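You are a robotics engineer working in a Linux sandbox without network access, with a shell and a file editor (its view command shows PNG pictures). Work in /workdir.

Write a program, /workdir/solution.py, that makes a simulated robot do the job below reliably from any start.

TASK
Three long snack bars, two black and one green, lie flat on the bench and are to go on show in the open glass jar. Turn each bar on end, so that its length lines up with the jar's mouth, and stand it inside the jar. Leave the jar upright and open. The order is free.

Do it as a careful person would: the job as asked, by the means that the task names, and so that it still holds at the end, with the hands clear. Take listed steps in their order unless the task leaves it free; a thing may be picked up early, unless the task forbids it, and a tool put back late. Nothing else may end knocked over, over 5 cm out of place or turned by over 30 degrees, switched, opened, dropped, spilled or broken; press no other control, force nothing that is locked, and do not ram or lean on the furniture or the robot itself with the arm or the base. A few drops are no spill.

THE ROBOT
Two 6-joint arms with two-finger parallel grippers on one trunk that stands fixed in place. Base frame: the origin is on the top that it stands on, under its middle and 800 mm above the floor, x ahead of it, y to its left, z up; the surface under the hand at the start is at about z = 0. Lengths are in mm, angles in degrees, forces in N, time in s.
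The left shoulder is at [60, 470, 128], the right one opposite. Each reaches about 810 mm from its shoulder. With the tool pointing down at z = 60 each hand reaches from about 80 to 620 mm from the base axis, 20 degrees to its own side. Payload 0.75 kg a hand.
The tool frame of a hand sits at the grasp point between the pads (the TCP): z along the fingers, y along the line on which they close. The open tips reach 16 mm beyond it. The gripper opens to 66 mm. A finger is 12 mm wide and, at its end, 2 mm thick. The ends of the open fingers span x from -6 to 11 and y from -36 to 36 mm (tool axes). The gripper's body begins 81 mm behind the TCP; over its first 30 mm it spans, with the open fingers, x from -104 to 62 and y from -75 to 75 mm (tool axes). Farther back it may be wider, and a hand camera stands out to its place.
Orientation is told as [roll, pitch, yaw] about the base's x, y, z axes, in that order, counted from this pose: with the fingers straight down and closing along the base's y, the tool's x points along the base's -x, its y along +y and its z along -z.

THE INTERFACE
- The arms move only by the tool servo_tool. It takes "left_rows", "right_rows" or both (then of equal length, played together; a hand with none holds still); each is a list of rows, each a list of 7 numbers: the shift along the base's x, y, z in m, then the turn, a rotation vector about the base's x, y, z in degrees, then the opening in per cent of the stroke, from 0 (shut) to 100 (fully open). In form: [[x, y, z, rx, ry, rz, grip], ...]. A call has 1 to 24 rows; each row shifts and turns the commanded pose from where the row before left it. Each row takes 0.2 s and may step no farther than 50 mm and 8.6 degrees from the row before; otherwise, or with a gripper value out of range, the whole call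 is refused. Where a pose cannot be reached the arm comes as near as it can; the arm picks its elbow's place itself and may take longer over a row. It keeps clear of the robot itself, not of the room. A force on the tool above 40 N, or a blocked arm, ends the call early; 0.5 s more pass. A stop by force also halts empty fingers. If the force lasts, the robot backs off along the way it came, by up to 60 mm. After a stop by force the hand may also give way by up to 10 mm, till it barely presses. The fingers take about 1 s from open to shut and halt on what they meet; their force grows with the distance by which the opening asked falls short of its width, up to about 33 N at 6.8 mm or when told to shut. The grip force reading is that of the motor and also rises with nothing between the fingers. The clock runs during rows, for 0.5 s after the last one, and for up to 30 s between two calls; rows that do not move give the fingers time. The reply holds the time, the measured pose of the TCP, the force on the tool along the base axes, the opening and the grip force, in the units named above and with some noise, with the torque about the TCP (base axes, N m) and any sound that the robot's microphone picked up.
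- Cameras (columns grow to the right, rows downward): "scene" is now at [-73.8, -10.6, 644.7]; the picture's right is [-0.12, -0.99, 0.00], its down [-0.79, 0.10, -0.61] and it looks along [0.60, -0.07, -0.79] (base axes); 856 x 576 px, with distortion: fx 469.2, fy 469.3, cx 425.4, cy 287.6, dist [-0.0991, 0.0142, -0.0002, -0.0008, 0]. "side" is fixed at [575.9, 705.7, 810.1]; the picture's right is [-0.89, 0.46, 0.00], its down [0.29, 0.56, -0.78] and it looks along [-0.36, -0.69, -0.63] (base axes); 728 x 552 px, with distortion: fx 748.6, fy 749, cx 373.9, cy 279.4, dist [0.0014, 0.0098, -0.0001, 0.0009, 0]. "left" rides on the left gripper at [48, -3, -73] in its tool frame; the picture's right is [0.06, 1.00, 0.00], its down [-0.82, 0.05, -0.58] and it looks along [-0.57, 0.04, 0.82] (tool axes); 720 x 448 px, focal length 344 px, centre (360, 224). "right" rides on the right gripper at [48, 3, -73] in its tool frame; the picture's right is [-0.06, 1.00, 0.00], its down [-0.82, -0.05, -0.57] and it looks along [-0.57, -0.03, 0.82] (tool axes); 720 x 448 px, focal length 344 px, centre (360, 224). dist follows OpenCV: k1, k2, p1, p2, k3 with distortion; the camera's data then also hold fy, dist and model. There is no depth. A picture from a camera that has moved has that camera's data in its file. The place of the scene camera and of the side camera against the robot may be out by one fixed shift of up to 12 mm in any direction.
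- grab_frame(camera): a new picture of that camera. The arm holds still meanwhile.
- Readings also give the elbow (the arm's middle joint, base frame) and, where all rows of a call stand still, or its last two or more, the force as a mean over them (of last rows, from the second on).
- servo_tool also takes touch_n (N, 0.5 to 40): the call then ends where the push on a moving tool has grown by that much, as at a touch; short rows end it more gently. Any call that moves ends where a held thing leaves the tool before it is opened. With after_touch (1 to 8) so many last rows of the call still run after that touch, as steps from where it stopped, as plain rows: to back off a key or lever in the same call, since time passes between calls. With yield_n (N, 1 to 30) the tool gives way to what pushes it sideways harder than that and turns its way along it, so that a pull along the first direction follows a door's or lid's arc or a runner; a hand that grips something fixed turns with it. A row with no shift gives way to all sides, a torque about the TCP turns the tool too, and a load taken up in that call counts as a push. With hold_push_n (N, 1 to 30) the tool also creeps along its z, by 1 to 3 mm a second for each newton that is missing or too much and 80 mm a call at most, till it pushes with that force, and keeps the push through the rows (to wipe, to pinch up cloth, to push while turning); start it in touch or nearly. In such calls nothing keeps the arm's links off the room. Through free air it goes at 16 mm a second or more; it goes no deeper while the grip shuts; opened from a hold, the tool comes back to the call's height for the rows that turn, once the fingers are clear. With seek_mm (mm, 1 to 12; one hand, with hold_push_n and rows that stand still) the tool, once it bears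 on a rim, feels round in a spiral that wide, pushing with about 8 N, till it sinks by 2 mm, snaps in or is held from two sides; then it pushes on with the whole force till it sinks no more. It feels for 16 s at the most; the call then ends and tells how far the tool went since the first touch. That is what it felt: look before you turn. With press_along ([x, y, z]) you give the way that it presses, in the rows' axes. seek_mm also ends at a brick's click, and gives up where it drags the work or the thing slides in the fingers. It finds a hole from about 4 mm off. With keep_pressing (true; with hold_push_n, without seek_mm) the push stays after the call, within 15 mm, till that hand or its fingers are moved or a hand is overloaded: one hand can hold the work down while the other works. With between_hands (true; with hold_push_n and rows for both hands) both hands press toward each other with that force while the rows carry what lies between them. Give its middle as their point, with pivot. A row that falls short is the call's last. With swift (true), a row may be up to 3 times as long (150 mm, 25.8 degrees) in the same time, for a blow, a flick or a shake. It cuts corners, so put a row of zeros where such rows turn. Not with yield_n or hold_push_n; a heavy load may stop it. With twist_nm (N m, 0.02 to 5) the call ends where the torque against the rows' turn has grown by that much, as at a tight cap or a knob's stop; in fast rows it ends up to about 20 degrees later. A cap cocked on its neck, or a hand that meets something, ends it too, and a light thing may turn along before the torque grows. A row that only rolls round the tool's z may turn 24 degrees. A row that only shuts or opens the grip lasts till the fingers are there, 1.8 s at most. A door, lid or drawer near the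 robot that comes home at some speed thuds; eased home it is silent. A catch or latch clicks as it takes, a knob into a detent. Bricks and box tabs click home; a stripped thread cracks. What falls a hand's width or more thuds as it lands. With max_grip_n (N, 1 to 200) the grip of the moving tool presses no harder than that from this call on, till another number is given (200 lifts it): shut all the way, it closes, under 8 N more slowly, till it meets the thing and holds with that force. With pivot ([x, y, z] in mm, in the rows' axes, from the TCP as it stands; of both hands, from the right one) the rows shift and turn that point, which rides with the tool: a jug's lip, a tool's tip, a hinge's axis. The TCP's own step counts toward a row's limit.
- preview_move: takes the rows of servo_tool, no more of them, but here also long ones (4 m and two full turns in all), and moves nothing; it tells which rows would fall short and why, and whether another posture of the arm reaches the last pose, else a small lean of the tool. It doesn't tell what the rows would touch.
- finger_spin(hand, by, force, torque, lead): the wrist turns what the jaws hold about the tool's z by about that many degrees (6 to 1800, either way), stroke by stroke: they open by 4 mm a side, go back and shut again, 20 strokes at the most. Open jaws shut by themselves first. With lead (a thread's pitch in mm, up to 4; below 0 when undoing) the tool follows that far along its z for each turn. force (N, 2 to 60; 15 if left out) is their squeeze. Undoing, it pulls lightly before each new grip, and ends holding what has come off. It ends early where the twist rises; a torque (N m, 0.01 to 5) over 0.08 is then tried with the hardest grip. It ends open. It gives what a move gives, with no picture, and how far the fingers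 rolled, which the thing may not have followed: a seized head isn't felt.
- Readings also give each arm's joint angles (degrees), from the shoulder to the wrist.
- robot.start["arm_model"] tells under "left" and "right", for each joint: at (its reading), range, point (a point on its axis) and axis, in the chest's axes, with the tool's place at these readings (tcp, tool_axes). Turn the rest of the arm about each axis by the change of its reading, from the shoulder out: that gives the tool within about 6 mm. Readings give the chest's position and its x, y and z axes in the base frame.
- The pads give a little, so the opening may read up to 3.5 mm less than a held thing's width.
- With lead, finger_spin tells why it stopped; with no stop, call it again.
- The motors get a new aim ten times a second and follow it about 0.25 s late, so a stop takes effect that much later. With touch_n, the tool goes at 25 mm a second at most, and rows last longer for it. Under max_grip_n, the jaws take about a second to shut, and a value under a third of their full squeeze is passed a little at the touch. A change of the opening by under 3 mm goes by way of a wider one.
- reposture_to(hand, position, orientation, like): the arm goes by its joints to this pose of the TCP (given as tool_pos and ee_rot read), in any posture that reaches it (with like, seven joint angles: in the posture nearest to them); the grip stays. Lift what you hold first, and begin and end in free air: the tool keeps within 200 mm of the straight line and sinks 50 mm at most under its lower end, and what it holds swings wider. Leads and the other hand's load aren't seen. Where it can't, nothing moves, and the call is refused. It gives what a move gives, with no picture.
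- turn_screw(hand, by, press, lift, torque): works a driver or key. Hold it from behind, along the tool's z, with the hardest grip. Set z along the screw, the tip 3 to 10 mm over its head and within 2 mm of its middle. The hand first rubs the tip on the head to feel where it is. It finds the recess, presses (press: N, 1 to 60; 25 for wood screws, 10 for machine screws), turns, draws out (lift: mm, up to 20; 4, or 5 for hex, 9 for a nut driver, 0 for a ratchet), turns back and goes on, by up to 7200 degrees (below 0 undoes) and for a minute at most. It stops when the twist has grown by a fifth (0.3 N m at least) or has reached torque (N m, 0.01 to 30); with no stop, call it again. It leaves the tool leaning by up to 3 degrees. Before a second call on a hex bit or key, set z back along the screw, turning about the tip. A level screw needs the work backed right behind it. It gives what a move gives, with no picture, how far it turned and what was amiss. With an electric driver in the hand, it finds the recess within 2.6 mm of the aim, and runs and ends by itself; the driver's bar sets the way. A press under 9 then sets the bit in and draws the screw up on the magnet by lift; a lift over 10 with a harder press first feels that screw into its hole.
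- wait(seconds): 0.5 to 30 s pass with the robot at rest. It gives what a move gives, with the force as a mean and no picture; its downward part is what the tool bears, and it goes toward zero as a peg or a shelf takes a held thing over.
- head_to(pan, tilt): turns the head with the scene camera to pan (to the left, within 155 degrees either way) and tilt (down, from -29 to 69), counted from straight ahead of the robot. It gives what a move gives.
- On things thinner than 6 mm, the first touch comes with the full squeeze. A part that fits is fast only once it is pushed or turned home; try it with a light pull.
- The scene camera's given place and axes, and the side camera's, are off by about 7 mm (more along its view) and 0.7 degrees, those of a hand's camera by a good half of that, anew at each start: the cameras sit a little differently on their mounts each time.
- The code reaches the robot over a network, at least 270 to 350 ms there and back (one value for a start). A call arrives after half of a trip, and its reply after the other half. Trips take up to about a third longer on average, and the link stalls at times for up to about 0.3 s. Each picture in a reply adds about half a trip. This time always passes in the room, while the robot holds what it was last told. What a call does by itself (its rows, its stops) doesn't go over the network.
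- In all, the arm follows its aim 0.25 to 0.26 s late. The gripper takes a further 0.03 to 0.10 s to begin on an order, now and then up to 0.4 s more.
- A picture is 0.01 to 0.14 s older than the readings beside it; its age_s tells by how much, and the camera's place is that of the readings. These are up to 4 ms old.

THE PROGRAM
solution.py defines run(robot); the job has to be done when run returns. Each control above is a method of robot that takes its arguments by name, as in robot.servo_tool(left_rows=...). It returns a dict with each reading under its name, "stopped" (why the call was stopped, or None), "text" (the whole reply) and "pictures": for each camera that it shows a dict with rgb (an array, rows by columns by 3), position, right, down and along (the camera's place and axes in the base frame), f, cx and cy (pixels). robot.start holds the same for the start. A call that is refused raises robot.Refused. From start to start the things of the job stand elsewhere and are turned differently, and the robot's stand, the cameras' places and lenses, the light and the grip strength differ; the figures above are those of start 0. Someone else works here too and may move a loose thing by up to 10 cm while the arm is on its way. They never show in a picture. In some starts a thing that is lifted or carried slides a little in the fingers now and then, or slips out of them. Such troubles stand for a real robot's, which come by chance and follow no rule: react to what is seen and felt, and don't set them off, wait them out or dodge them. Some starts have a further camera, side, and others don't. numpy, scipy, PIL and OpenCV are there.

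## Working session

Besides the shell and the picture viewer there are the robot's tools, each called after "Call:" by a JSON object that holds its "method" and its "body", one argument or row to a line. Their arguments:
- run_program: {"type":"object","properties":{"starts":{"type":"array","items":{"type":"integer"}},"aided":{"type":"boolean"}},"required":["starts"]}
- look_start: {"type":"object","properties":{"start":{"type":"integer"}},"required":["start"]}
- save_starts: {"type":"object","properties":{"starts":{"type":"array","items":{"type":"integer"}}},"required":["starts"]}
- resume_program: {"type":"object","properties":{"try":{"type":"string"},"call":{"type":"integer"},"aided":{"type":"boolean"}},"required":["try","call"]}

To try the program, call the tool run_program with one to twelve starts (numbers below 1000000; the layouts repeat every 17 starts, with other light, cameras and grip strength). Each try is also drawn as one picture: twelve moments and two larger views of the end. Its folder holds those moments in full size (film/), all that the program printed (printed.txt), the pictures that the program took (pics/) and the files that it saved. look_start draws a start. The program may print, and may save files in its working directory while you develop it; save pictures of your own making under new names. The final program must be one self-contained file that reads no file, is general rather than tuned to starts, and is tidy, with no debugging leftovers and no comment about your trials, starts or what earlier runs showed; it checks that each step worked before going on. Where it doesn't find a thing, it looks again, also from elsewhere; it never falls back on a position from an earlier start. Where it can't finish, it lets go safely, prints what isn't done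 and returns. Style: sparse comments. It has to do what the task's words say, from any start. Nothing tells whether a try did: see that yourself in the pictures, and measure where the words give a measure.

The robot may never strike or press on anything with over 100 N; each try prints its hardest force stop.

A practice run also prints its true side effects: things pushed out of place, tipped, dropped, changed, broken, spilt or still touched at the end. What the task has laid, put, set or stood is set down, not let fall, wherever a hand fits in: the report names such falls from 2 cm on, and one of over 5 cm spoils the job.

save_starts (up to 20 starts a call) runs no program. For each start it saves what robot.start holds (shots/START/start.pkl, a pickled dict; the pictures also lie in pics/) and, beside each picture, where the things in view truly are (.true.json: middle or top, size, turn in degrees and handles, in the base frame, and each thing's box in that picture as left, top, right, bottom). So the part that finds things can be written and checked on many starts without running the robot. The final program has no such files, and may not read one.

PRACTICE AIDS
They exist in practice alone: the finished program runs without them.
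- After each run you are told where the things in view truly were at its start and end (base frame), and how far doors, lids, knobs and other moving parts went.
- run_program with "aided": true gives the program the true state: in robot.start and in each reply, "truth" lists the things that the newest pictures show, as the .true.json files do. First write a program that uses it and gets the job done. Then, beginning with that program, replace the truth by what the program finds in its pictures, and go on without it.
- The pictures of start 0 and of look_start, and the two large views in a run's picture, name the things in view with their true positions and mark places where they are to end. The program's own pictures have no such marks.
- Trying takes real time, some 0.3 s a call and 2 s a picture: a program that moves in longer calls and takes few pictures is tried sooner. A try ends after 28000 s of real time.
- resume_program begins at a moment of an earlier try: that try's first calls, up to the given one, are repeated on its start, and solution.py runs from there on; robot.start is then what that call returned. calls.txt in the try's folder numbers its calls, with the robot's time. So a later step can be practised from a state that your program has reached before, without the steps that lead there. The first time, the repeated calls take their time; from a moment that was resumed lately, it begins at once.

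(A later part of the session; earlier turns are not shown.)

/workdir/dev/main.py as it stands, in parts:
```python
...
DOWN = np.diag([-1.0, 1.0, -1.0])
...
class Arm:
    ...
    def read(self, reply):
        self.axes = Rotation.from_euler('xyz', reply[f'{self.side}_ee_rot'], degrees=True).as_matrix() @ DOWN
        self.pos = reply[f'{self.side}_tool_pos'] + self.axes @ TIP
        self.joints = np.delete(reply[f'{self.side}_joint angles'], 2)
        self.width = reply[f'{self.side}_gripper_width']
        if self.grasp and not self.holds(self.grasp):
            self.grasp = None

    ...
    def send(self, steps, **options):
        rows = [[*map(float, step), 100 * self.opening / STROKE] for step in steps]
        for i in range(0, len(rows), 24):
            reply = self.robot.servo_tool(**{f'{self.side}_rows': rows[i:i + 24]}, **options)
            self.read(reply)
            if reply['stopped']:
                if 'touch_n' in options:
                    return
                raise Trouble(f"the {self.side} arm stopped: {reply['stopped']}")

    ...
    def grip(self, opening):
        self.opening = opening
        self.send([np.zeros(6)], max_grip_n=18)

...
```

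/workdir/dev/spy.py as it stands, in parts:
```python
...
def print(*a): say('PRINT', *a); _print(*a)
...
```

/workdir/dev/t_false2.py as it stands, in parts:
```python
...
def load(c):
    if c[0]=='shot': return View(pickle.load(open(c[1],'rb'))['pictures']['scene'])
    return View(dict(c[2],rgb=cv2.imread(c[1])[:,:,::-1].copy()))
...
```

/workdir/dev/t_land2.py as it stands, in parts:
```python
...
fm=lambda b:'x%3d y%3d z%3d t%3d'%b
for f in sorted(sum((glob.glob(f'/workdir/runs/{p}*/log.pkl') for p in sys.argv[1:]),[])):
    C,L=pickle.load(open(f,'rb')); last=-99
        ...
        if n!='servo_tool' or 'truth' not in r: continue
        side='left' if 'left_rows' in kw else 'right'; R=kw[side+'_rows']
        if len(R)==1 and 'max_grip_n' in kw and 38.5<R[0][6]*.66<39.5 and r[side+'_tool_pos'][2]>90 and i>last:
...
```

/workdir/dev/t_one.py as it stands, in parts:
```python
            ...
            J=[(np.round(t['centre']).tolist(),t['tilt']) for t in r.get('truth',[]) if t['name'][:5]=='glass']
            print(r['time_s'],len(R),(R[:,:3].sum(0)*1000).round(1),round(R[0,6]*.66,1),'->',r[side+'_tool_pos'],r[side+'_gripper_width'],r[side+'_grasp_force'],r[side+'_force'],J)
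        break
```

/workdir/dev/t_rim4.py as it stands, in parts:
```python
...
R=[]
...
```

Call:
{"method": "run_program", "body": {
  "starts": [2047,2048,2049,2050,2051,2052,2053,2054,2055,2056]
}}

```text
start 2047: the program ran to its end; ended at 262 s after 131 calls; force stops 0; side effects: none; picture: runs/048_start2047/film.png
truly, at the start (base frame, mm): sesame bar middle [302.0, -176.0, 10.0], turned -82.0 degrees; glass storage jar middle [347.0, -39.0, 82.0], turned -15.0 degrees; pea stick pack middle [301.0, 180.0, 10.0], turned -45.0 degrees; sesame bar middle [322.0, -255.0, 10.0], turned 104.0 degrees; ink pad middle [606.0, 475.0, 438.0], turned -90.0 degrees; purple tub lid middle [370.0, 354.0, 64.0], turned -90.0 degrees; green tub lid middle [230.0, 354.0, 64.0], turned -90.0 degrees; sweet scoop middle [300.0, 489.0, 21.0], turned 2.0 degrees; stock card middle [586.0, 630.0, 430.0], turned -90.0 degrees; tub with the purple lid middle [370.0, 354.0, 33.0], turned -90.0 degrees; tub with the green lid middle [230.0, 354.0, 33.0], turned -90.0 degrees; tub with the white lid middle [606.0, 320.0, 463.0], turned -90.0 degrees; white tub lid middle [606.0, 320.0, 494.0], turned -90.0 degrees; tongs middle [326.0, 690.0, 15.0], turned 0.0 degrees; spray bottle trigger middle [404.0, 850.0, 225.0], turned to -0.0 degrees (shut 0.0, open 20.0); shop scale middle [370.0, -530.0, 210.0], turned -90.0 degrees
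truly, at the end (base frame, mm): sesame bar middle [376.0, -40.0, 66.0], turned 87.0 degrees; glass storage jar middle [347.0, -39.0, 82.0], turned -15.0 degrees; pea stick pack middle [356.0, -40.0, 66.0], turned 87.0 degrees; sesame bar middle [335.0, -52.0, 69.0], turned -94.0 degrees; shop scale middle [370.0, -530.0, 210.0], turned -90.0 degrees; ink pad middle [606.0, 475.0, 438.0], turned -90.0 degrees; purple tub lid middle [370.0, 354.0, 64.0], turned -90.0 degrees; green tub lid middle [230.0, 354.0, 64.0], turned -90.0 degrees; shop scale tare button middle [226.0, -590.0, 64.0], slid to -0.0 (shut 0.0, open 2.0); sweet scoop middle [300.0, 489.0, 21.0], turned 2.0 degrees; stock card middle [586.0, 630.0, 430.0], turned -90.0 degrees; tub with the purple lid middle [370.0, 354.0, 33.0], turned -90.0 degrees; tub with the green lid middle [230.0, 354.0, 33.0], turned -90.0 degrees; tub with the white lid middle [606.0, 320.0, 463.0], turned -90.0 degrees; white tub lid middle [606.0, 320.0, 494.0], turned -90.0 degrees; tongs middle [326.0, 690.0, 15.0], turned 0.0 degrees
truly, parts that move: spray bottle trigger turns from 0 (shut) to 20 (open) degrees: -0 at the start, -0 to -0 on the way, -0 at the end; shop scale tare button slides from 0 (shut) to 2 (open) mm: -0 at the start, -0 to -0 on the way, -0 at the end

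start 2048: the program ran to its end; ended at 530 s after 238 calls; force stops 0; side effects: none; picture: runs/048_start2048/film.png
truly, at the start (base frame, mm): sesame bar middle [148.0, -268.0, 10.0], turned -167.0 degrees; glass storage jar middle [263.0, -160.0, 82.0], turned 127.0 degrees; pea stick pack middle [245.0, 13.0, 10.0], turned 156.0 degrees; sesame bar middle [432.0, -349.0, 10.0], turned -98.0 degrees; sweet scoop middle [300.0, 396.0, 21.0], turned 2.0 degrees; tongs middle [326.0, 590.0, 15.0], turned 0.0 degrees; purple tub lid middle [370.0, 261.0, 64.0], turned -90.0 degrees; green tub lid middle [230.0, 261.0, 64.0], turned -90.0 degrees; tub with the purple lid middle [370.0, 261.0, 33.0], turned -90.0 degrees; tub with the green lid middle [230.0, 261.0, 33.0], turned -90.0 degrees; spray bottle middle [440.0, 750.0, 135.0], turned 0.0 degrees; shop scale middle [370.0, -630.0, 210.0], turned -90.0 degrees; steel mixing bowl middle [580.0, 291.0, 40.0], turned -90.0 degrees; top drawer middle [241.0, 548.0, -112.0], slid to 0.0 (shut 0.0, open 695.0)
truly, at the end (base frame, mm): sesame bar middle [256.0, -157.0, 67.0], turned 87.0 degrees; glass storage jar middle [266.0, -157.0, 82.0], turned 126.0 degrees; pea stick pack middle [276.0, -159.0, 67.0], turned -93.0 degrees; sesame bar middle [297.0, -158.0, 67.0], turned 87.0 degrees; shop scale middle [370.0, -630.0, 210.0], turned -90.0 degrees; spray bottle trigger middle [403.0, 750.0, 225.0], turned to -0.0 degrees (shut 0.0, open 20.0); sweet scoop middle [300.0, 396.0, 21.0], turned 2.0 degrees; shop scale tare button middle [226.0, -690.0, 64.0], slid to -0.0 (shut 0.0, open 2.0); purple tub lid middle [370.0, 261.0, 64.0], turned -90.0 degrees; green tub lid middle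 [230.0, 261.0, 64.0], turned -90.0 degrees; tongs middle [326.0, 590.0, 15.0], turned 0.0 degrees; tub with the purple lid middle [370.0, 261.0, 33.0], turned -90.0 degrees; tub with the green lid middle [230.0, 261.0, 33.0], turned -90.0 degrees; spray bottle middle [440.0, 750.0, 135.0], turned 0.0 degrees
truly, parts that move: top drawer slides from 0 (shut) to 695 (open) mm: 0 at the start, 0 to 0 on the way, 0 at the end; shop scale tare button slides from 0 (shut) to 2 (open) mm: -0 at the start, -0 to -0 on the way, -0 at the end; spray bottle trigger turns from 0 (shut) to 20 (open) degrees: -0 at the start, -0 to -0 on the way, -0 at the end; left bench cupboard door turns from 0 (shut) to 108 (open) degrees: 0 at the start, 0 to 0 on the way, 0 at the end
the right arm stopped: stopped in row 6 (right hand): the held thing left the tool; the commanded pose is now the measured one
the right arm stopped: stopped in row 6 (right hand): the held thing left the tool; the commanded pose is now the measured one
the right arm stopped: stopped in row 6 (right hand): the held thing left the tool; the commanded pose is now the measured one
the right arm stopped: stopped in row 6 (right hand): the held thing left the tool; the commanded pose is now the measured one
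the fingers missed the black bar

start 2049: the program ran to its end; ended at 271 s after 127 calls; force stops 0; side effects: none; picture: runs/048_start2049/film.png
truly, at the start (base frame, mm): sesame bar middle [187.0, -222.0, 10.0], turned 98.0 degrees; glass storage jar middle [213.0, -105.0, 82.0], turned 18.0 degrees; pea stick pack middle [394.0, 85.0, 10.0], turned 109.0 degrees; sesame bar middle [390.0, -298.0, 10.0], turned -86.0 degrees; sweet scoop middle [300.0, 413.0, 21.0], turned 2.0 degrees; purple tub lid middle [370.0, 278.0, 64.0], turned -90.0 degrees; green tub lid middle [230.0, 278.0, 64.0], turned -90.0 degrees; tongs middle [326.0, 640.0, 15.0], turned 0.0 degrees; tub with the purple lid middle [370.0, 278.0, 33.0], turned -90.0 degrees; tub with the green lid middle [230.0, 278.0, 33.0], turned -90.0 degrees; shop scale middle [370.0, -580.0, 210.0], turned -90.0 degrees; spray bottle middle [440.0, 800.0, 135.0], turned 0.0 degrees; steel mixing bowl middle [580.0, 308.0, 40.0], turned -90.0 degrees; shop scale tare button middle [226.0, -640.0, 64.0], slid to -0.0 (shut 0.0, open 2.0)
truly, at the end (base frame, mm): sesame bar middle [222.0, -110.0, 67.0], turned -91.0 degrees; glass storage jar middle [213.0, -104.0, 82.0], turned 17.0 degrees; pea stick pack middle [201.0, -123.0, 67.0], turned -90.0 degrees; sesame bar middle [243.0, -105.0, 67.0], turned 87.0 degrees; shop scale middle [370.0, -580.0, 210.0], turned -90.0 degrees; shop scale tare button middle [226.0, -640.0, 64.0], slid to -0.0 (shut 0.0, open 2.0); sweet scoop middle [300.0, 413.0, 21.0], turned 2.0 degrees; purple tub lid middle [370.0, 278.0, 64.0], turned -90.0 degrees; green tub lid middle [230.0, 278.0, 64.0], turned -90.0 degrees; tongs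 middle [326.0, 640.0, 15.0], turned 0.0 degrees; tub with the purple lid middle [370.0, 278.0, 33.0], turned -90.0 degrees; tub with the green lid middle [230.0, 278.0, 33.0], turned -90.0 degrees; power key of the label printer middle [280.0, -832.0, 89.0], slid to -0.0 (shut 0.0, open 2.0); spray bottle middle [440.0, 800.0, 135.0], turned 0.0 degrees
truly, parts that move: shop scale tare button slides from 0 (shut) to 2 (open) mm: -0 at the start, -0 to -0 on the way, -0 at the end; power key of the label printer slides from 0 (shut) to 2 (open) mm: -0 at the start, -0 to -0 on the way, -0 at the end; spray bottle trigger turns from 0 (shut) to 20 (open) degrees: -0 at the start, -0 to -0 on the way, -0 at the end

start 2050: the program ran to its end; ended at 285 s after 140 calls; force stops 0; side effects: none; picture: runs/048_start2050/film.png
truly, at the start (base frame, mm): sesame bar middle [80.0, 109.0, 10.0], turned 112.0 degrees; glass storage jar middle [148.0, 265.0, 82.0], turned -168.0 degrees; pea stick pack middle [241.0, 458.0, 10.0], turned -37.0 degrees; sesame bar middle [412.0, 42.0, 10.0], turned -8.0 degrees; power key of the label printer middle [280.0, -482.0, 89.0], slid to -0.0 (shut 0.0, open 2.0); green sweets key of the label printer middle [280.0, -520.0, 89.0], slid to -0.0 (shut 0.0, open 2.0); lid of the label printer middle [374.0, -520.0, 92.0], turned to -0.0 degrees (shut 0.0, open 105.0); purple sweets key of the label printer middle [280.0, -558.0, 89.0], slid to -0.0 (shut 0.0, open 2.0); label printer middle [323.0, -520.0, 44.0], turned -90.0 degrees; shop scale tare button middle [226.0, -290.0, 64.0], slid to -0.0 (shut 0.0, open 2.0); shop scale middle [370.0, -230.0, 210.0], turned -90.0 degrees; purple tub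 lid middle [319.0, 730.0, 64.0], turned -90.0 degrees; lid middle [550.0, 320.0, 13.0], turned -90.0 degrees; green tub lid middle [179.0, 730.0, 64.0], turned -90.0 degrees; label printer cord middle [609.0, -571.0, 24.0]
truly, at the end (base frame, mm): sesame bar middle [144.0, 257.0, 67.0], turned -14.0 degrees; glass storage jar middle [149.0, 267.0, 82.0], turned -170.0 degrees; pea stick pack middle [153.0, 276.0, 67.0], turned -15.0 degrees; sesame bar middle [138.0, 238.0, 67.0], turned 166.0 degrees; power key of the label printer middle [280.0, -482.0, 89.0], slid to -0.0 (shut 0.0, open 2.0); green sweets key of the label printer middle [280.0, -520.0, 89.0], slid to -0.0 (shut 0.0, open 2.0); lid of the label printer middle [374.0, -520.0, 92.0], turned to -0.0 degrees (shut 0.0, open 105.0); purple sweets key of the label printer middle [280.0, -558.0, 89.0], slid to -0.0 (shut 0.0, open 2.0); label printer middle [323.0, -520.0, 44.0], turned -90.0 degrees; shop scale tare button middle [226.0, -290.0, 64.0], slid to -0.0 (shut 0.0, open 2.0); shop scale middle [370.0, -230.0, 210.0], turned -90.0 degrees; purple tub lid middle [319.0, 730.0, 64.0], turned -90.0 degrees; green tub lid middle [179.0, 730.0, 64.0], turned -90.0 degrees; tub with the purple lid middle [319.0, 730.0, 33.0], turned -90.0 degrees; tub with the green lid middle [179.0, 730.0, 33.0], turned -90.0 degrees; lid middle [550.0, 320.0, 13.0], turned -90.0 degrees
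truly, parts that move: power key of the label printer slides from 0 (shut) to 2 (open) mm: -0 at the start, -0 to -0 on the way, -0 at the end; green sweets key of the label printer slides from 0 (shut) to 2 (open) mm: -0 at the start, -0 to -0 on the way, -0 at the end; lid of the label printer turns from 0 (shut) to 105 (open) degrees: -0 at the start, -0 to -0 on the way, -0 at the end; purple sweets key of the label printer slides from 0 (shut) to 2 (open) mm: -0 at the start, -0 to -0 on the way, -0 at the end; shop scale tare button slides from 0 (shut) to 2 (open) mm: -0 at the start, -0 to -0 on the way, -0 at the end; left bench cupboard door turns from 0 (shut) to 108 (open) degrees: 0 at the start, 0 to 0 on the way, 0 at the end

start 2051: the program ran to its end; ended at 377 s after 173 calls; force stops 0; side effects: none; picture: runs/048_start2051/film.png
truly, at the start (base frame, mm): sesame bar middle [220.0, -351.0, 10.0], turned -57.0 degrees; glass storage jar middle [308.0, -126.0, 82.0], turned 72.0 degrees; pea stick pack middle [121.0, 29.0, 10.0], turned 171.0 degrees; sesame bar middle [395.0, -422.0, 10.0], turned 65.0 degrees; spray bottle trigger middle [403.0, 700.0, 225.0], turned to -0.0 degrees (shut 0.0, open 20.0); stock card middle [586.0, 480.0, 430.0], turned -90.0 degrees; purple tub lid middle [370.0, 322.0, 64.0], turned -90.0 degrees; green tub lid middle [230.0, 322.0, 64.0], turned -90.0 degrees; sweet scoop middle [300.0, 457.0, 21.0], turned 2.0 degrees; tongs middle [326.0, 540.0, 15.0], turned 0.0 degrees; ink pad middle [606.0, 325.0, 438.0], turned -90.0 degrees; tub with the purple lid middle [370.0, 322.0, 33.0], turned -90.0 degrees; tub with the green lid middle [230.0, 322.0, 33.0], turned -90.0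 degrees; spray bottle middle [440.0, 700.0, 135.0], turned 0.0 degrees; rubber stamp middle [606.0, 630.0, 469.0], turned -90.0 degrees; steel mixing bowl middle [580.0, 352.0, 40.0], turned -90.0 degrees
truly, at the end (base frame, mm): sesame bar middle [317.0, -129.0, 67.0], turned 94.0 degrees; glass storage jar middle [305.0, -130.0, 82.0], turned 73.0 degrees; pea stick pack middle [294.0, -124.0, 67.0], turned -101.0 degrees; sesame bar middle [338.0, -127.0, 67.0], turned -86.0 degrees; spray bottle trigger middle [403.0, 700.0, 225.0], turned to -0.0 degrees (shut 0.0, open 20.0); stock card middle [586.0, 480.0, 430.0], turned -90.0 degrees; ink pad middle [606.0, 325.0, 438.0], turned -90.0 degrees; purple tub lid middle [370.0, 322.0, 64.0], turned -90.0 degrees; green tub lid middle [230.0, 322.0, 64.0], turned -90.0 degrees; shop scale middle [370.0, -680.0, 210.0], turned -90.0 degrees; sweet scoop middle [300.0, 457.0, 21.0], turned 2.0 degrees; rubber stamp middle [606.0, 630.0, 469.0], turned -90.0 degrees; tongs middle [326.0, 540.0, 15.0], turned 0.0 degrees; tub with the purple lid middle [370.0, 322.0, 33.0], turned -90.0 degrees; tub with the green lid middle [230.0, 322.0, 33.0], turned -90.0 degrees; spray bottle middle [440.0, 700.0, 135.0], turned 0.0 degrees
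truly, parts that move: spray bottle trigger turns from 0 (shut) to 20 (open) degrees: -0 at the start, -0 to -0 on the way, -0 at the end
the right arm stopped: stopped in row 6 (right hand): the held thing left the tool; the commanded pose is now the measured one

start 2052: the program ran to its end; ended at 376 s after 167 calls; force stops 0; side effects: none; picture: runs/048_start2052/film.png
truly, at the start (base frame, mm): sesame bar middle [187.0, -281.0, 10.0], turned -164.0 degrees; glass storage jar middle [389.0, -143.0, 82.0], turned -52.0 degrees; pea stick pack middle [291.0, 61.0, 10.0], turned 128.0 degrees; sesame bar middle [283.0, -399.0, 10.0], turned 66.0 degrees; spray bottle trigger middle [403.0, 700.0, 225.0], turned to -0.0 degrees (shut 0.0, open 20.0); stock card middle [586.0, 480.0, 430.0], turned -90.0 degrees; tongs middle [326.0, 540.0, 15.0], turned 0.0 degrees; sweet scoop middle [300.0, 339.0, 21.0], turned 2.0 degrees; ink pad middle [606.0, 325.0, 438.0], turned -90.0 degrees; spray bottle middle [440.0, 700.0, 135.0], turned 0.0 degrees; rubber stamp middle [606.0, 630.0, 469.0], turned -90.0 degrees; purple tub lid middle [370.0, 204.0, 64.0], turned -90.0 degrees; green tub lid middle [230.0, 204.0, 64.0], turned -90.0 degrees; tub with the purple lid middle [370.0, 204.0, 33.0], turned -90.0 degrees; tub with the green lid middle [230.0, 204.0, 33.0], turned -90.0 degrees; top drawer middle [240.0, 498.0, -112.0], slid to 0.0 (shut 0.0, open 695.0)
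truly, at the end (base frame, mm): sesame bar middle [400.0, -142.0, 67.0], turned 95.0 degrees; glass storage jar middle [388.0, -142.0, 82.0], turned -52.0 degrees; pea stick pack middle [420.0, -139.0, 67.0], turned -85.0 degrees; sesame bar middle [378.0, -142.0, 67.0], turned -85.0 degrees; spray bottle trigger middle [403.0, 700.0, 225.0], turned to -0.0 degrees (shut 0.0, open 20.0); stock card middle [586.0, 480.0, 430.0], turned -90.0 degrees; tongs middle [326.0, 540.0, 15.0], turned 0.0 degrees; sweet scoop middle [300.0, 339.0, 21.0], turned 2.0 degrees; ink pad middle [606.0, 325.0, 438.0], turned -90.0 degrees; shop scale middle [370.0, -680.0, 210.0], turned -90.0 degrees; spray bottle middle [440.0, 700.0, 135.0], turned 0.0 degrees; rubber stamp middle [606.0, 630.0, 469.0], turned -90.0 degrees; purple tub lid middle [370.0, 204.0, 64.0], turned -90.0 degrees; green tub lid middle [230.0, 204.0, 64.0], turned -90.0 degrees; tub with the purple lid middle [370.0, 204.0, 33.0], turned -90.0 degrees; tub with the green lid middle [230.0, 204.0, 33.0], turned -90.0 degrees
truly, parts that move: spray bottle trigger turns from 0 (shut) to 20 (open) degrees: -0 at the start, -0 to -0 on the way, -0 at the end; top drawer slides from 0 (shut) to 695 (open) mm: 0 at the start, 0 to 0 on the way, 0 at the end; shop scale tare button slides from 0 (shut) to 2 (open) mm: -0 at the start, -0 to -0 on the way, -0 at the end
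the right arm stopped: stopped in row 6 (right hand): the held thing left the tool; the commanded pose is now the measured one
the right arm stopped: stopped in row 6 (right hand): the held thing left the tool; the commanded pose is now the measured one
the right arm stopped: stopped in row 6 (right hand): the held thing left the tool; the commanded pose is now the measured one

start 2053: the program ran to its end; ended at 302 s after 143 calls; force stops 0; side effects: none; picture: runs/048_start2053/film.png
truly, at the start (base frame, mm): sesame bar middle [171.0, -284.0, 10.0], turned 113.0 degrees; glass storage jar middle [300.0, -205.0, 82.0], turned 91.0 degrees; pea stick pack middle [300.0, 10.0, 10.0], turned 116.0 degrees; sesame bar middle [487.0, -381.0, 10.0], turned -123.0 degrees; spray bottle trigger middle [403.0, 750.0, 225.0], turned to -0.0 degrees (shut 0.0, open 20.0); ink pad middle [606.0, 375.0, 438.0], turned -90.0 degrees; sweet scoop middle [300.0, 363.0, 21.0], turned 2.0 degrees; tongs middle [326.0, 590.0, 15.0], turned 0.0 degrees; purple tub lid middle [370.0, 228.0, 64.0], turned -90.0 degrees; green tub lid middle [230.0, 228.0, 64.0], turned -90.0 degrees; spray bottle middle [440.0, 750.0, 135.0], turned 0.0 degrees; tub with the purple lid middle [370.0, 228.0, 33.0], turned -90.0 degrees; tub with the green lid middle [230.0, 228.0, 33.0], turned -90.0 degrees; tub with the white lid middle [606.0, 220.0, 463.0], turned -90.0 degrees; white tub lid middle [606.0, 220.0, 494.0], turned -90.0 degrees; shop scale middle [370.0, -630.0, 210.0], turned -90.0 degrees
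truly, at the end (base frame, mm): sesame bar middle [312.0, -207.0, 67.0], turned -96.0 degrees; glass storage jar middle [300.0, -206.0, 82.0], turned 91.0 degrees; pea stick pack middle [332.0, -208.0, 67.0], turned -96.0 degrees; sesame bar middle [290.0, -205.0, 67.0], turned 86.0 degrees; spray bottle trigger middle [403.0, 750.0, 225.0], turned to -0.0 degrees (shut 0.0, open 20.0); shop scale middle [370.0, -630.0, 210.0], turned -90.0 degrees; ink pad middle [606.0, 375.0, 438.0], turned -90.0 degrees; sweet scoop middle [300.0, 363.0, 21.0], turned 2.0 degrees; tongs middle [326.0, 590.0, 15.0], turned 0.0 degrees; purple tub lid middle [370.0, 228.0, 64.0], turned -90.0 degrees; green tub lid middle [230.0, 228.0, 64.0], turned -90.0 degrees; shop scale tare button middle [226.0, -690.0, 64.0], slid to -0.0 (shut 0.0, open 2.0); spray bottle middle [440.0, 750.0, 135.0], turned 0.0 degrees; tub with the purple lid middle [370.0, 228.0, 33.0], turned -90.0 degrees; tub with the green lid middle [230.0, 228.0, 33.0], turned -90.0 degrees; tub with the white lid middle [606.0, 220.0, 463.0], turned -90.0 degrees
truly, parts that move: spray bottle trigger turns from 0 (shut) to 20 (open) degrees: -0 at the start, -0 to -0 on the way, -0 at the end; shop scale tare button slides from 0 (shut) to 2 (open) mm: -0 at the start, -0 to -0 on the way, -0 at the end; top drawer slides from 0 (shut) to 695 (open) mm: 0 at the start, 0 to 0 on the way, 0 at the end

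start 2054: the program ran to its end; ended at 273 s after 128 calls; force stops 0; side effects: none; picture: runs/048_start2054/film.png
truly, at the start (base frame, mm): sesame bar middle [177.0, 80.0, 10.0], turned -113.0 degrees; glass storage jar middle [382.0, 220.0, 82.0], turned -16.0 degrees; pea stick pack middle [113.0, 307.0, 10.0], turned -30.0 degrees; sesame bar middle [305.0, -98.0, 10.0], turned -102.0 degrees; power key of the label printer middle [280.0, -582.0, 89.0], slid to -0.0 (shut 0.0, open 2.0); green sweets key of the label printer middle [280.0, -620.0, 89.0], slid to -0.0 (shut 0.0, open 2.0); shop scale tare button middle [226.0, -390.0, 64.0], slid to -0.0 (shut 0.0, open 2.0); lid of the label printer middle [374.0, -620.0, 92.0], turned to -0.0 degrees (shut 0.0, open 105.0); shop scale middle [370.0, -330.0, 210.0], turned -90.0 degrees; purple sweets key of the label printer middle [280.0, -658.0, 89.0], slid to -0.0 (shut 0.0, open 2.0); label printer middle [323.0, -620.0, 44.0], turned -90.0 degrees; shop scale plug middle [718.0, -480.0, 160.0], turned -90.0 degrees
truly, at the end (base frame, mm): sesame bar middle [412.0, 226.0, 67.0], turned 95.0 degrees; glass storage jar middle [382.0, 224.0, 82.0], turned -14.0 degrees; pea stick pack middle [367.0, 211.0, 63.0], turned 67.0 degrees; sesame bar middle [389.0, 234.0, 66.0], turned 96.0 degrees; power key of the label printer middle [280.0, -582.0, 89.0], slid to -0.0 (shut 0.0, open 2.0); green sweets key of the label printer middle [280.0, -620.0, 89.0], slid to -0.0 (shut 0.0, open 2.0); shop scale tare button middle [226.0, -390.0, 64.0], slid to -0.0 (shut 0.0, open 2.0); lid of the label printer middle [374.0, -620.0, 92.0], turned to -0.0 degrees (shut 0.0,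 open 105.0); shop scale middle [370.0, -330.0, 210.0], turned -90.0 degrees; purple sweets key of the label printer middle [280.0, -658.0, 89.0], slid to -0.0 (shut 0.0, open 2.0); purple tub lid middle [283.0, 630.0, 64.0], turned -90.0 degrees; label printer middle [323.0, -620.0, 44.0], turned -90.0 degrees; tub with the purple lid middle [283.0, 630.0, 33.0], turned -90.0 degrees; green tub lid middle [143.0, 630.0, 64.0], turned -90.0 degrees; tub with the green lid middle [143.0, 630.0, 33.0], turned -90.0 degrees; steel mixing bowl middle [493.0, 660.0, 40.0], turned -90.0 degrees
truly, parts that move: power key of the label printer slides from 0 (shut) to 2 (open) mm: -0 at the start, -0 to -0 on the way, -0 at the end; green sweets key of the label printer slides from 0 (shut) to 2 (open) mm: -0 at the start, -0 to -0 on the way, -0 at the end; shop scale tare button slides from 0 (shut) to 2 (open) mm: -0 at the start, -0 to -0 on the way, -0 at the end; lid of the label printer turns from 0 (shut) to 105 (open) degrees: -0 at the start, -0 to -0 on the way, -0 at the end; purple sweets key of the label printer slides from 0 (shut) to 2 (open) mm: -0 at the start, -0 to -0 on the way, -0 at the end
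the black bar is not seen where it was

start 2055: the program ran to its end; ended at 390 s after 169 calls; force stops 0; side effects: none; picture: runs/048_start2055/film.png
truly, at the start (base frame, mm): sesame bar middle [168.0, -232.0, 10.0], turned 92.0 degrees; glass storage jar middle [196.0, -145.0, 82.0], turned -88.0 degrees; pea stick pack middle [304.0, 88.0, 10.0], turned -133.0 degrees; sesame bar middle [437.0, -391.0, 10.0], turned 25.0 degrees; stock card middle [586.0, 530.0, 430.0], turned -90.0 degrees; ink pad middle [606.0, 375.0, 438.0], turned -90.0 degrees; sweet scoop middle [300.0, 377.0, 21.0], turned 2.0 degrees; tongs middle [326.0, 590.0, 15.0], turned 0.0 degrees; purple tub lid middle [370.0, 242.0, 64.0], turned -90.0 degrees; green tub lid middle [230.0, 242.0, 64.0], turned -90.0 degrees; tub with the purple lid middle [370.0, 242.0, 33.0], turned -90.0 degrees; tub with the green lid middle [230.0, 242.0, 33.0], turned -90.0 degrees; spray bottle middle [440.0, 750.0, 135.0], turned 0.0 degrees; rubber stamp middle [606.0, 680.0, 469.0], turned -90.0 degrees; tub with the white lid middle [606.0, 220.0, 463.0], turned -90.0 degrees; shop scale middle [370.0, -630.0, 210.0], turned -90.0 degrees
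truly, at the end (base frame, mm): sesame bar middle [184.0, -141.0, 66.0], turned -87.0 degrees; glass storage jar middle [196.0, -141.0, 82.0], turned -90.0 degrees; pea stick pack middle [207.0, -145.0, 67.0], turned -87.0 degrees; sesame bar middle [227.0, -140.0, 67.0], turned -87.0 degrees; stock card middle [586.0, 530.0, 430.0], turned -90.0 degrees; ink pad middle [606.0, 375.0, 438.0], turned -90.0 degrees; shop scale middle [370.0, -630.0, 210.0], turned -90.0 degrees; sweet scoop middle [300.0, 377.0, 21.0], turned 2.0 degrees; shop scale tare button middle [226.0, -690.0, 64.0], slid to -0.0 (shut 0.0, open 2.0); tongs middle [326.0, 590.0, 15.0], turned 0.0 degrees; purple tub lid middle [370.0, 242.0, 64.0], turned -90.0 degrees; rubber stamp middle [606.0, 680.0, 469.0], turned -90.0 degrees; green tub lid middle [230.0, 242.0, 64.0], turned -90.0 degrees; tub with the white lid middle [606.0, 220.0, 463.0], turned -90.0 degrees; white tub lid middle [606.0, 220.0, 494.0], turned -90.0 degrees; tub with the purple lid middle [370.0, 242.0, 33.0], turned -90.0 degrees
truly, parts that move: shop scale tare button slides from 0 (shut) to 2 (open) mm: -0 at the start, -0 to -0 on the way, -0 at the end; spray bottle trigger turns from 0 (shut) to 20 (open) degrees: -0 at the start, -0 to -0 on the way, -0 at the end
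the black bar is not seen where it was
the right arm stopped: stopped in row 1 (right hand): the held thing left the tool; the commanded pose is now the measured one
the black bar is not seen where it was

start 2056: the program ran to its end; ended at 321 s after 145 calls; force stops 0; side effects: none; picture: runs/048_start2056/film.png
truly, at the start (base frame, mm): sesame bar middle [163.0, 130.0, 10.0], turned -116.0 degrees; glass storage jar middle [179.0, 283.0, 82.0], turned 23.0 degrees; pea stick pack middle [242.0, 436.0, 10.0], turned 128.0 degrees; sesame bar middle [413.0, 103.0, 10.0], turned 2.0 degrees; power key of the label printer middle [280.0, -482.0, 89.0], slid to -0.0 (shut 0.0, open 2.0); green sweets key of the label printer middle [280.0, -520.0, 89.0], slid to -0.0 (shut 0.0, open 2.0); lid of the label printer middle [374.0, -520.0, 92.0], turned to -0.0 degrees (shut 0.0, open 105.0); purple sweets key of the label printer middle [280.0, -558.0, 89.0], slid to -0.0 (shut 0.0, open 2.0); label roll middle [372.0, -520.0, 61.0], turned -90.0 degrees; label printer middle [323.0, -520.0, 44.0], turned -90.0 degrees; shop scale tare button middle [226.0, -290.0, 64.0], slid to -0.0 (shut 0.0, open 2.0); shop scale middle [370.0, -230.0, 210.0], turned -90.0 degrees; label printer cord middle [609.0, -571.0, 24.0]; lid middle [550.0, 320.0, 13.0], turned -90.0 degrees
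truly, at the end (base frame, mm): sesame bar middle [181.0, 253.0, 67.0], turned -2.0 degrees; glass storage jar middle [176.0, 282.0, 82.0], turned 22.0 degrees; pea stick pack middle [177.0, 273.0, 67.0], turned -2.0 degrees; sesame bar middle [179.0, 293.0, 67.0], turned 179.0 degrees; power key of the label printer middle [280.0, -482.0, 89.0], slid to -0.0 (shut 0.0, open 2.0); green sweets key of the label printer middle [280.0, -520.0, 89.0], slid to -0.0 (shut 0.0, open 2.0); lid of the label printer middle [374.0, -520.0, 92.0], turned to -0.0 degrees (shut 0.0, open 105.0); purple sweets key of the label printer middle [280.0, -558.0, 89.0], slid to -0.0 (shut 0.0, open 2.0); label roll middle [372.0, -520.0, 61.0], turned -90.0 degrees; label printer middle [323.0, -520.0, 44.0], turned -90.0 degrees; shop scale tare button middle [226.0, -290.0, 64.0], slid to -0.0 (shut 0.0, open 2.0); tub with the white lid middle [606.0, 620.0, 463.0], turned -90.0 degrees; shop scale middle [370.0, -230.0, 210.0], turned -90.0 degrees; white tub lid middle [606.0, 620.0, 494.0], turned -90.0 degrees; purple tub lid middle [268.0, 730.0, 64.0], turned -90.0 degrees; tub with the purple lid middle [268.0, 730.0, 33.0], turned -90.0 degrees
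truly, parts that move: power key of the label printer slides from 0 (shut) to 2 (open) mm: -0 at the start, -0 to -0 on the way, -0 at the end; green sweets key of the label printer slides from 0 (shut) to 2 (open) mm: -0 at the start, -0 to -0 on the way, -0 at the end; lid of the label printer turns from 0 (shut) to 105 (open) degrees: -0 at the start, -0 to -0 on the way, -0 at the end; purple sweets key of the label printer slides from 0 (shut) to 2 (open) mm: -0 at the start, -0 to -0 on the way, -0 at the end; shop scale tare button slides from 0 (shut) to 2 (open) mm: -0 at the start, -0 to -0 on the way, -0 at the end
the green bar is not seen where it was
the left arm stopped: stopped in row 1 (left hand): the held thing left the tool; the commanded pose is now the measured one
```

```bash
cd /workdir/dev; cat > t_slip.py <<'E'
import pickle,glob,numpy as np,sys
from main import *
for f in sorted(sum((glob.glob(f'/workdir/runs/{p}*/log.pkl') for p in sys.argv[1:]),[])):
    C,L=pickle.load(open(f,'rb')); out=[]
    for i,(n,kw,r) in enumerate(C):
        if n!='servo_tool': continue
        side='left' if 'left_rows' in kw else 'right'; R=kw[side+'_rows']
        if len(R)==1 and 'max_grip_n' in kw and R[0][6]==0 and r[side+'_gripper_width']>10:
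            H=Rotation.from_euler('xyz',r[side+'_ee_rot'],degrees=True).as_matrix()@DOWN
            pinch=np.degrees(np.arccos(-H[2,2]))>48
            res='.'
            for k,(n2,kw2,r2) in enumerate(C[i+1:]):
                if n2!='servo_tool': continue
                if side+'_rows' not in kw2 or kw2[side+'_rows'][0][6]>0: break
                if (r2['stopped'] and 'left the' in r2['stopped']) or r2[side+'_gripper_width']<10: res='X%d'%k; break
            out.append(('P' if pinch else 'L')+'%d'%round(r[side+'_grasp_force'])+res)
    print(f.split('/')[-2].replace('_start',':'),*out)
E
python3 t_slip.py 024 026 028 030 04
```

```text
024:1020 P16. L16. L17. L17. P16.
024:1021 P16. L16. L16. L16. L16X0 L17. P16.
024:1022 P15. L16. P19. L19. P19.
024:1025 P16. L16. P16. L17. P16.
024:1026 P16X0 P17. P15. L16. P16.
024:1027 L17. L16. L16. L16.
024:1028 P16. L16. L17. P16. L16. P16.
024:1030 P16. L16. P16. L16. P17.
024:1032 P16. P16. L16. P16.
024:1033 P16. L16. P16. L16. P16.
026:1037 P16. L16. P16. L15. P16.
026:1040 P16. L16. P16. L16. P16.
026:1041 P16. L17. P16. L16. P17.
026:1045 P16. L16. L17. P16. L16X0 L15. P16.
026:1046 P16. P16. L16. P16.
026:1048 L17. P16. L16. L16. P16. L16. P16.
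026:1049 P15. P16. L16. P16.
026:1051 P16. P16X0 P16. L16. P17.
026:1052 L16. L16. L16. P16.
026:1053 L15X1 P15X1 L15X0 L15. L15. L16. P16X0 P16. L16. L16. L16. P15.
028:1054 P18. L16. L18. L18. P18.
028:1059 P16. L16. P16. L15. P16.
028:1062 P16. L16. P16. L16. P16.
028:1067 P17. L16. P16. L16. P16.
028:1069 L16. L16. P17. L18. P16.
028:1070 L18. P17. L2X0 L16. P16.
030:1071 P16. L16. P16. L16. P16.
030:1083 P16X0 P16. P16. L16. P16X0 L16. P16.
030:1088 L16. L16X0 P17. L16. P16X1 P16.
030:1105 L16. L16. P16. L16. P16.
041:1037 P16. L16. P16. L16. P16.
041:1052 L15. L16. L16. P16.
041:1053 L15X0 P16. L16. L15. P16.
041:1054 P18. L16. P18. L18. P18.
041:2030 L16X0 L16. P16. L16. L16X0 L16X0 L16X2 L16.
042:1021 L16. P16. L16. P16X0 L16. P16. L16. P16.
042:2024 P16X0 P15. L16X1 L16. P16. L16. P16.
043:1051 P17. P16X0 L17. P16. L16. P17.
043:1052 L16. L16. P16. L16.
043:1053 L16. P16X0 L16. P16. L16. P16.
043:2024 P16. L16. P16. L16. P16.
044:1037 L16. L16. P16. L16. P16.
044:1052 L16. L16. L16. P16.
044:1053 L15. P16X1 L15. P15. L16. P15X0 P16X0 P16.
044:1054 P19. L17. P18. L17. P19.
044:2024 L16. P15X1 L15. L15. P16. L16. P16. L16. L16X0 L15.
044:2030 L16. L16. L16. L16.
045:1020 L17. P17. L18. P17. L17. P16.
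045:1032 P16. P16. L16. P16.
045:1037 P16. L16. P16. L16. P16.
045:1107 P17X1 L17. P17. L17. P16. L16. P16X0 L17. L16. P17.
045:1108 P16. P16. L16. P16.
045:1109 P16. P16. L16. P16.
045:1110 P16. L16. P15X0 P17. L15. P15.
045:2030 L16. L16X0 L16. L16. L16.
046:1026 P16. P15X11 L17. P15.
046:1037 P16. L16. P16. L17. P16.
046:1111 P16. P17X5 L16. P15. L15. P16.
046:2030 L16X1 L15. P16. L16. L16.
```

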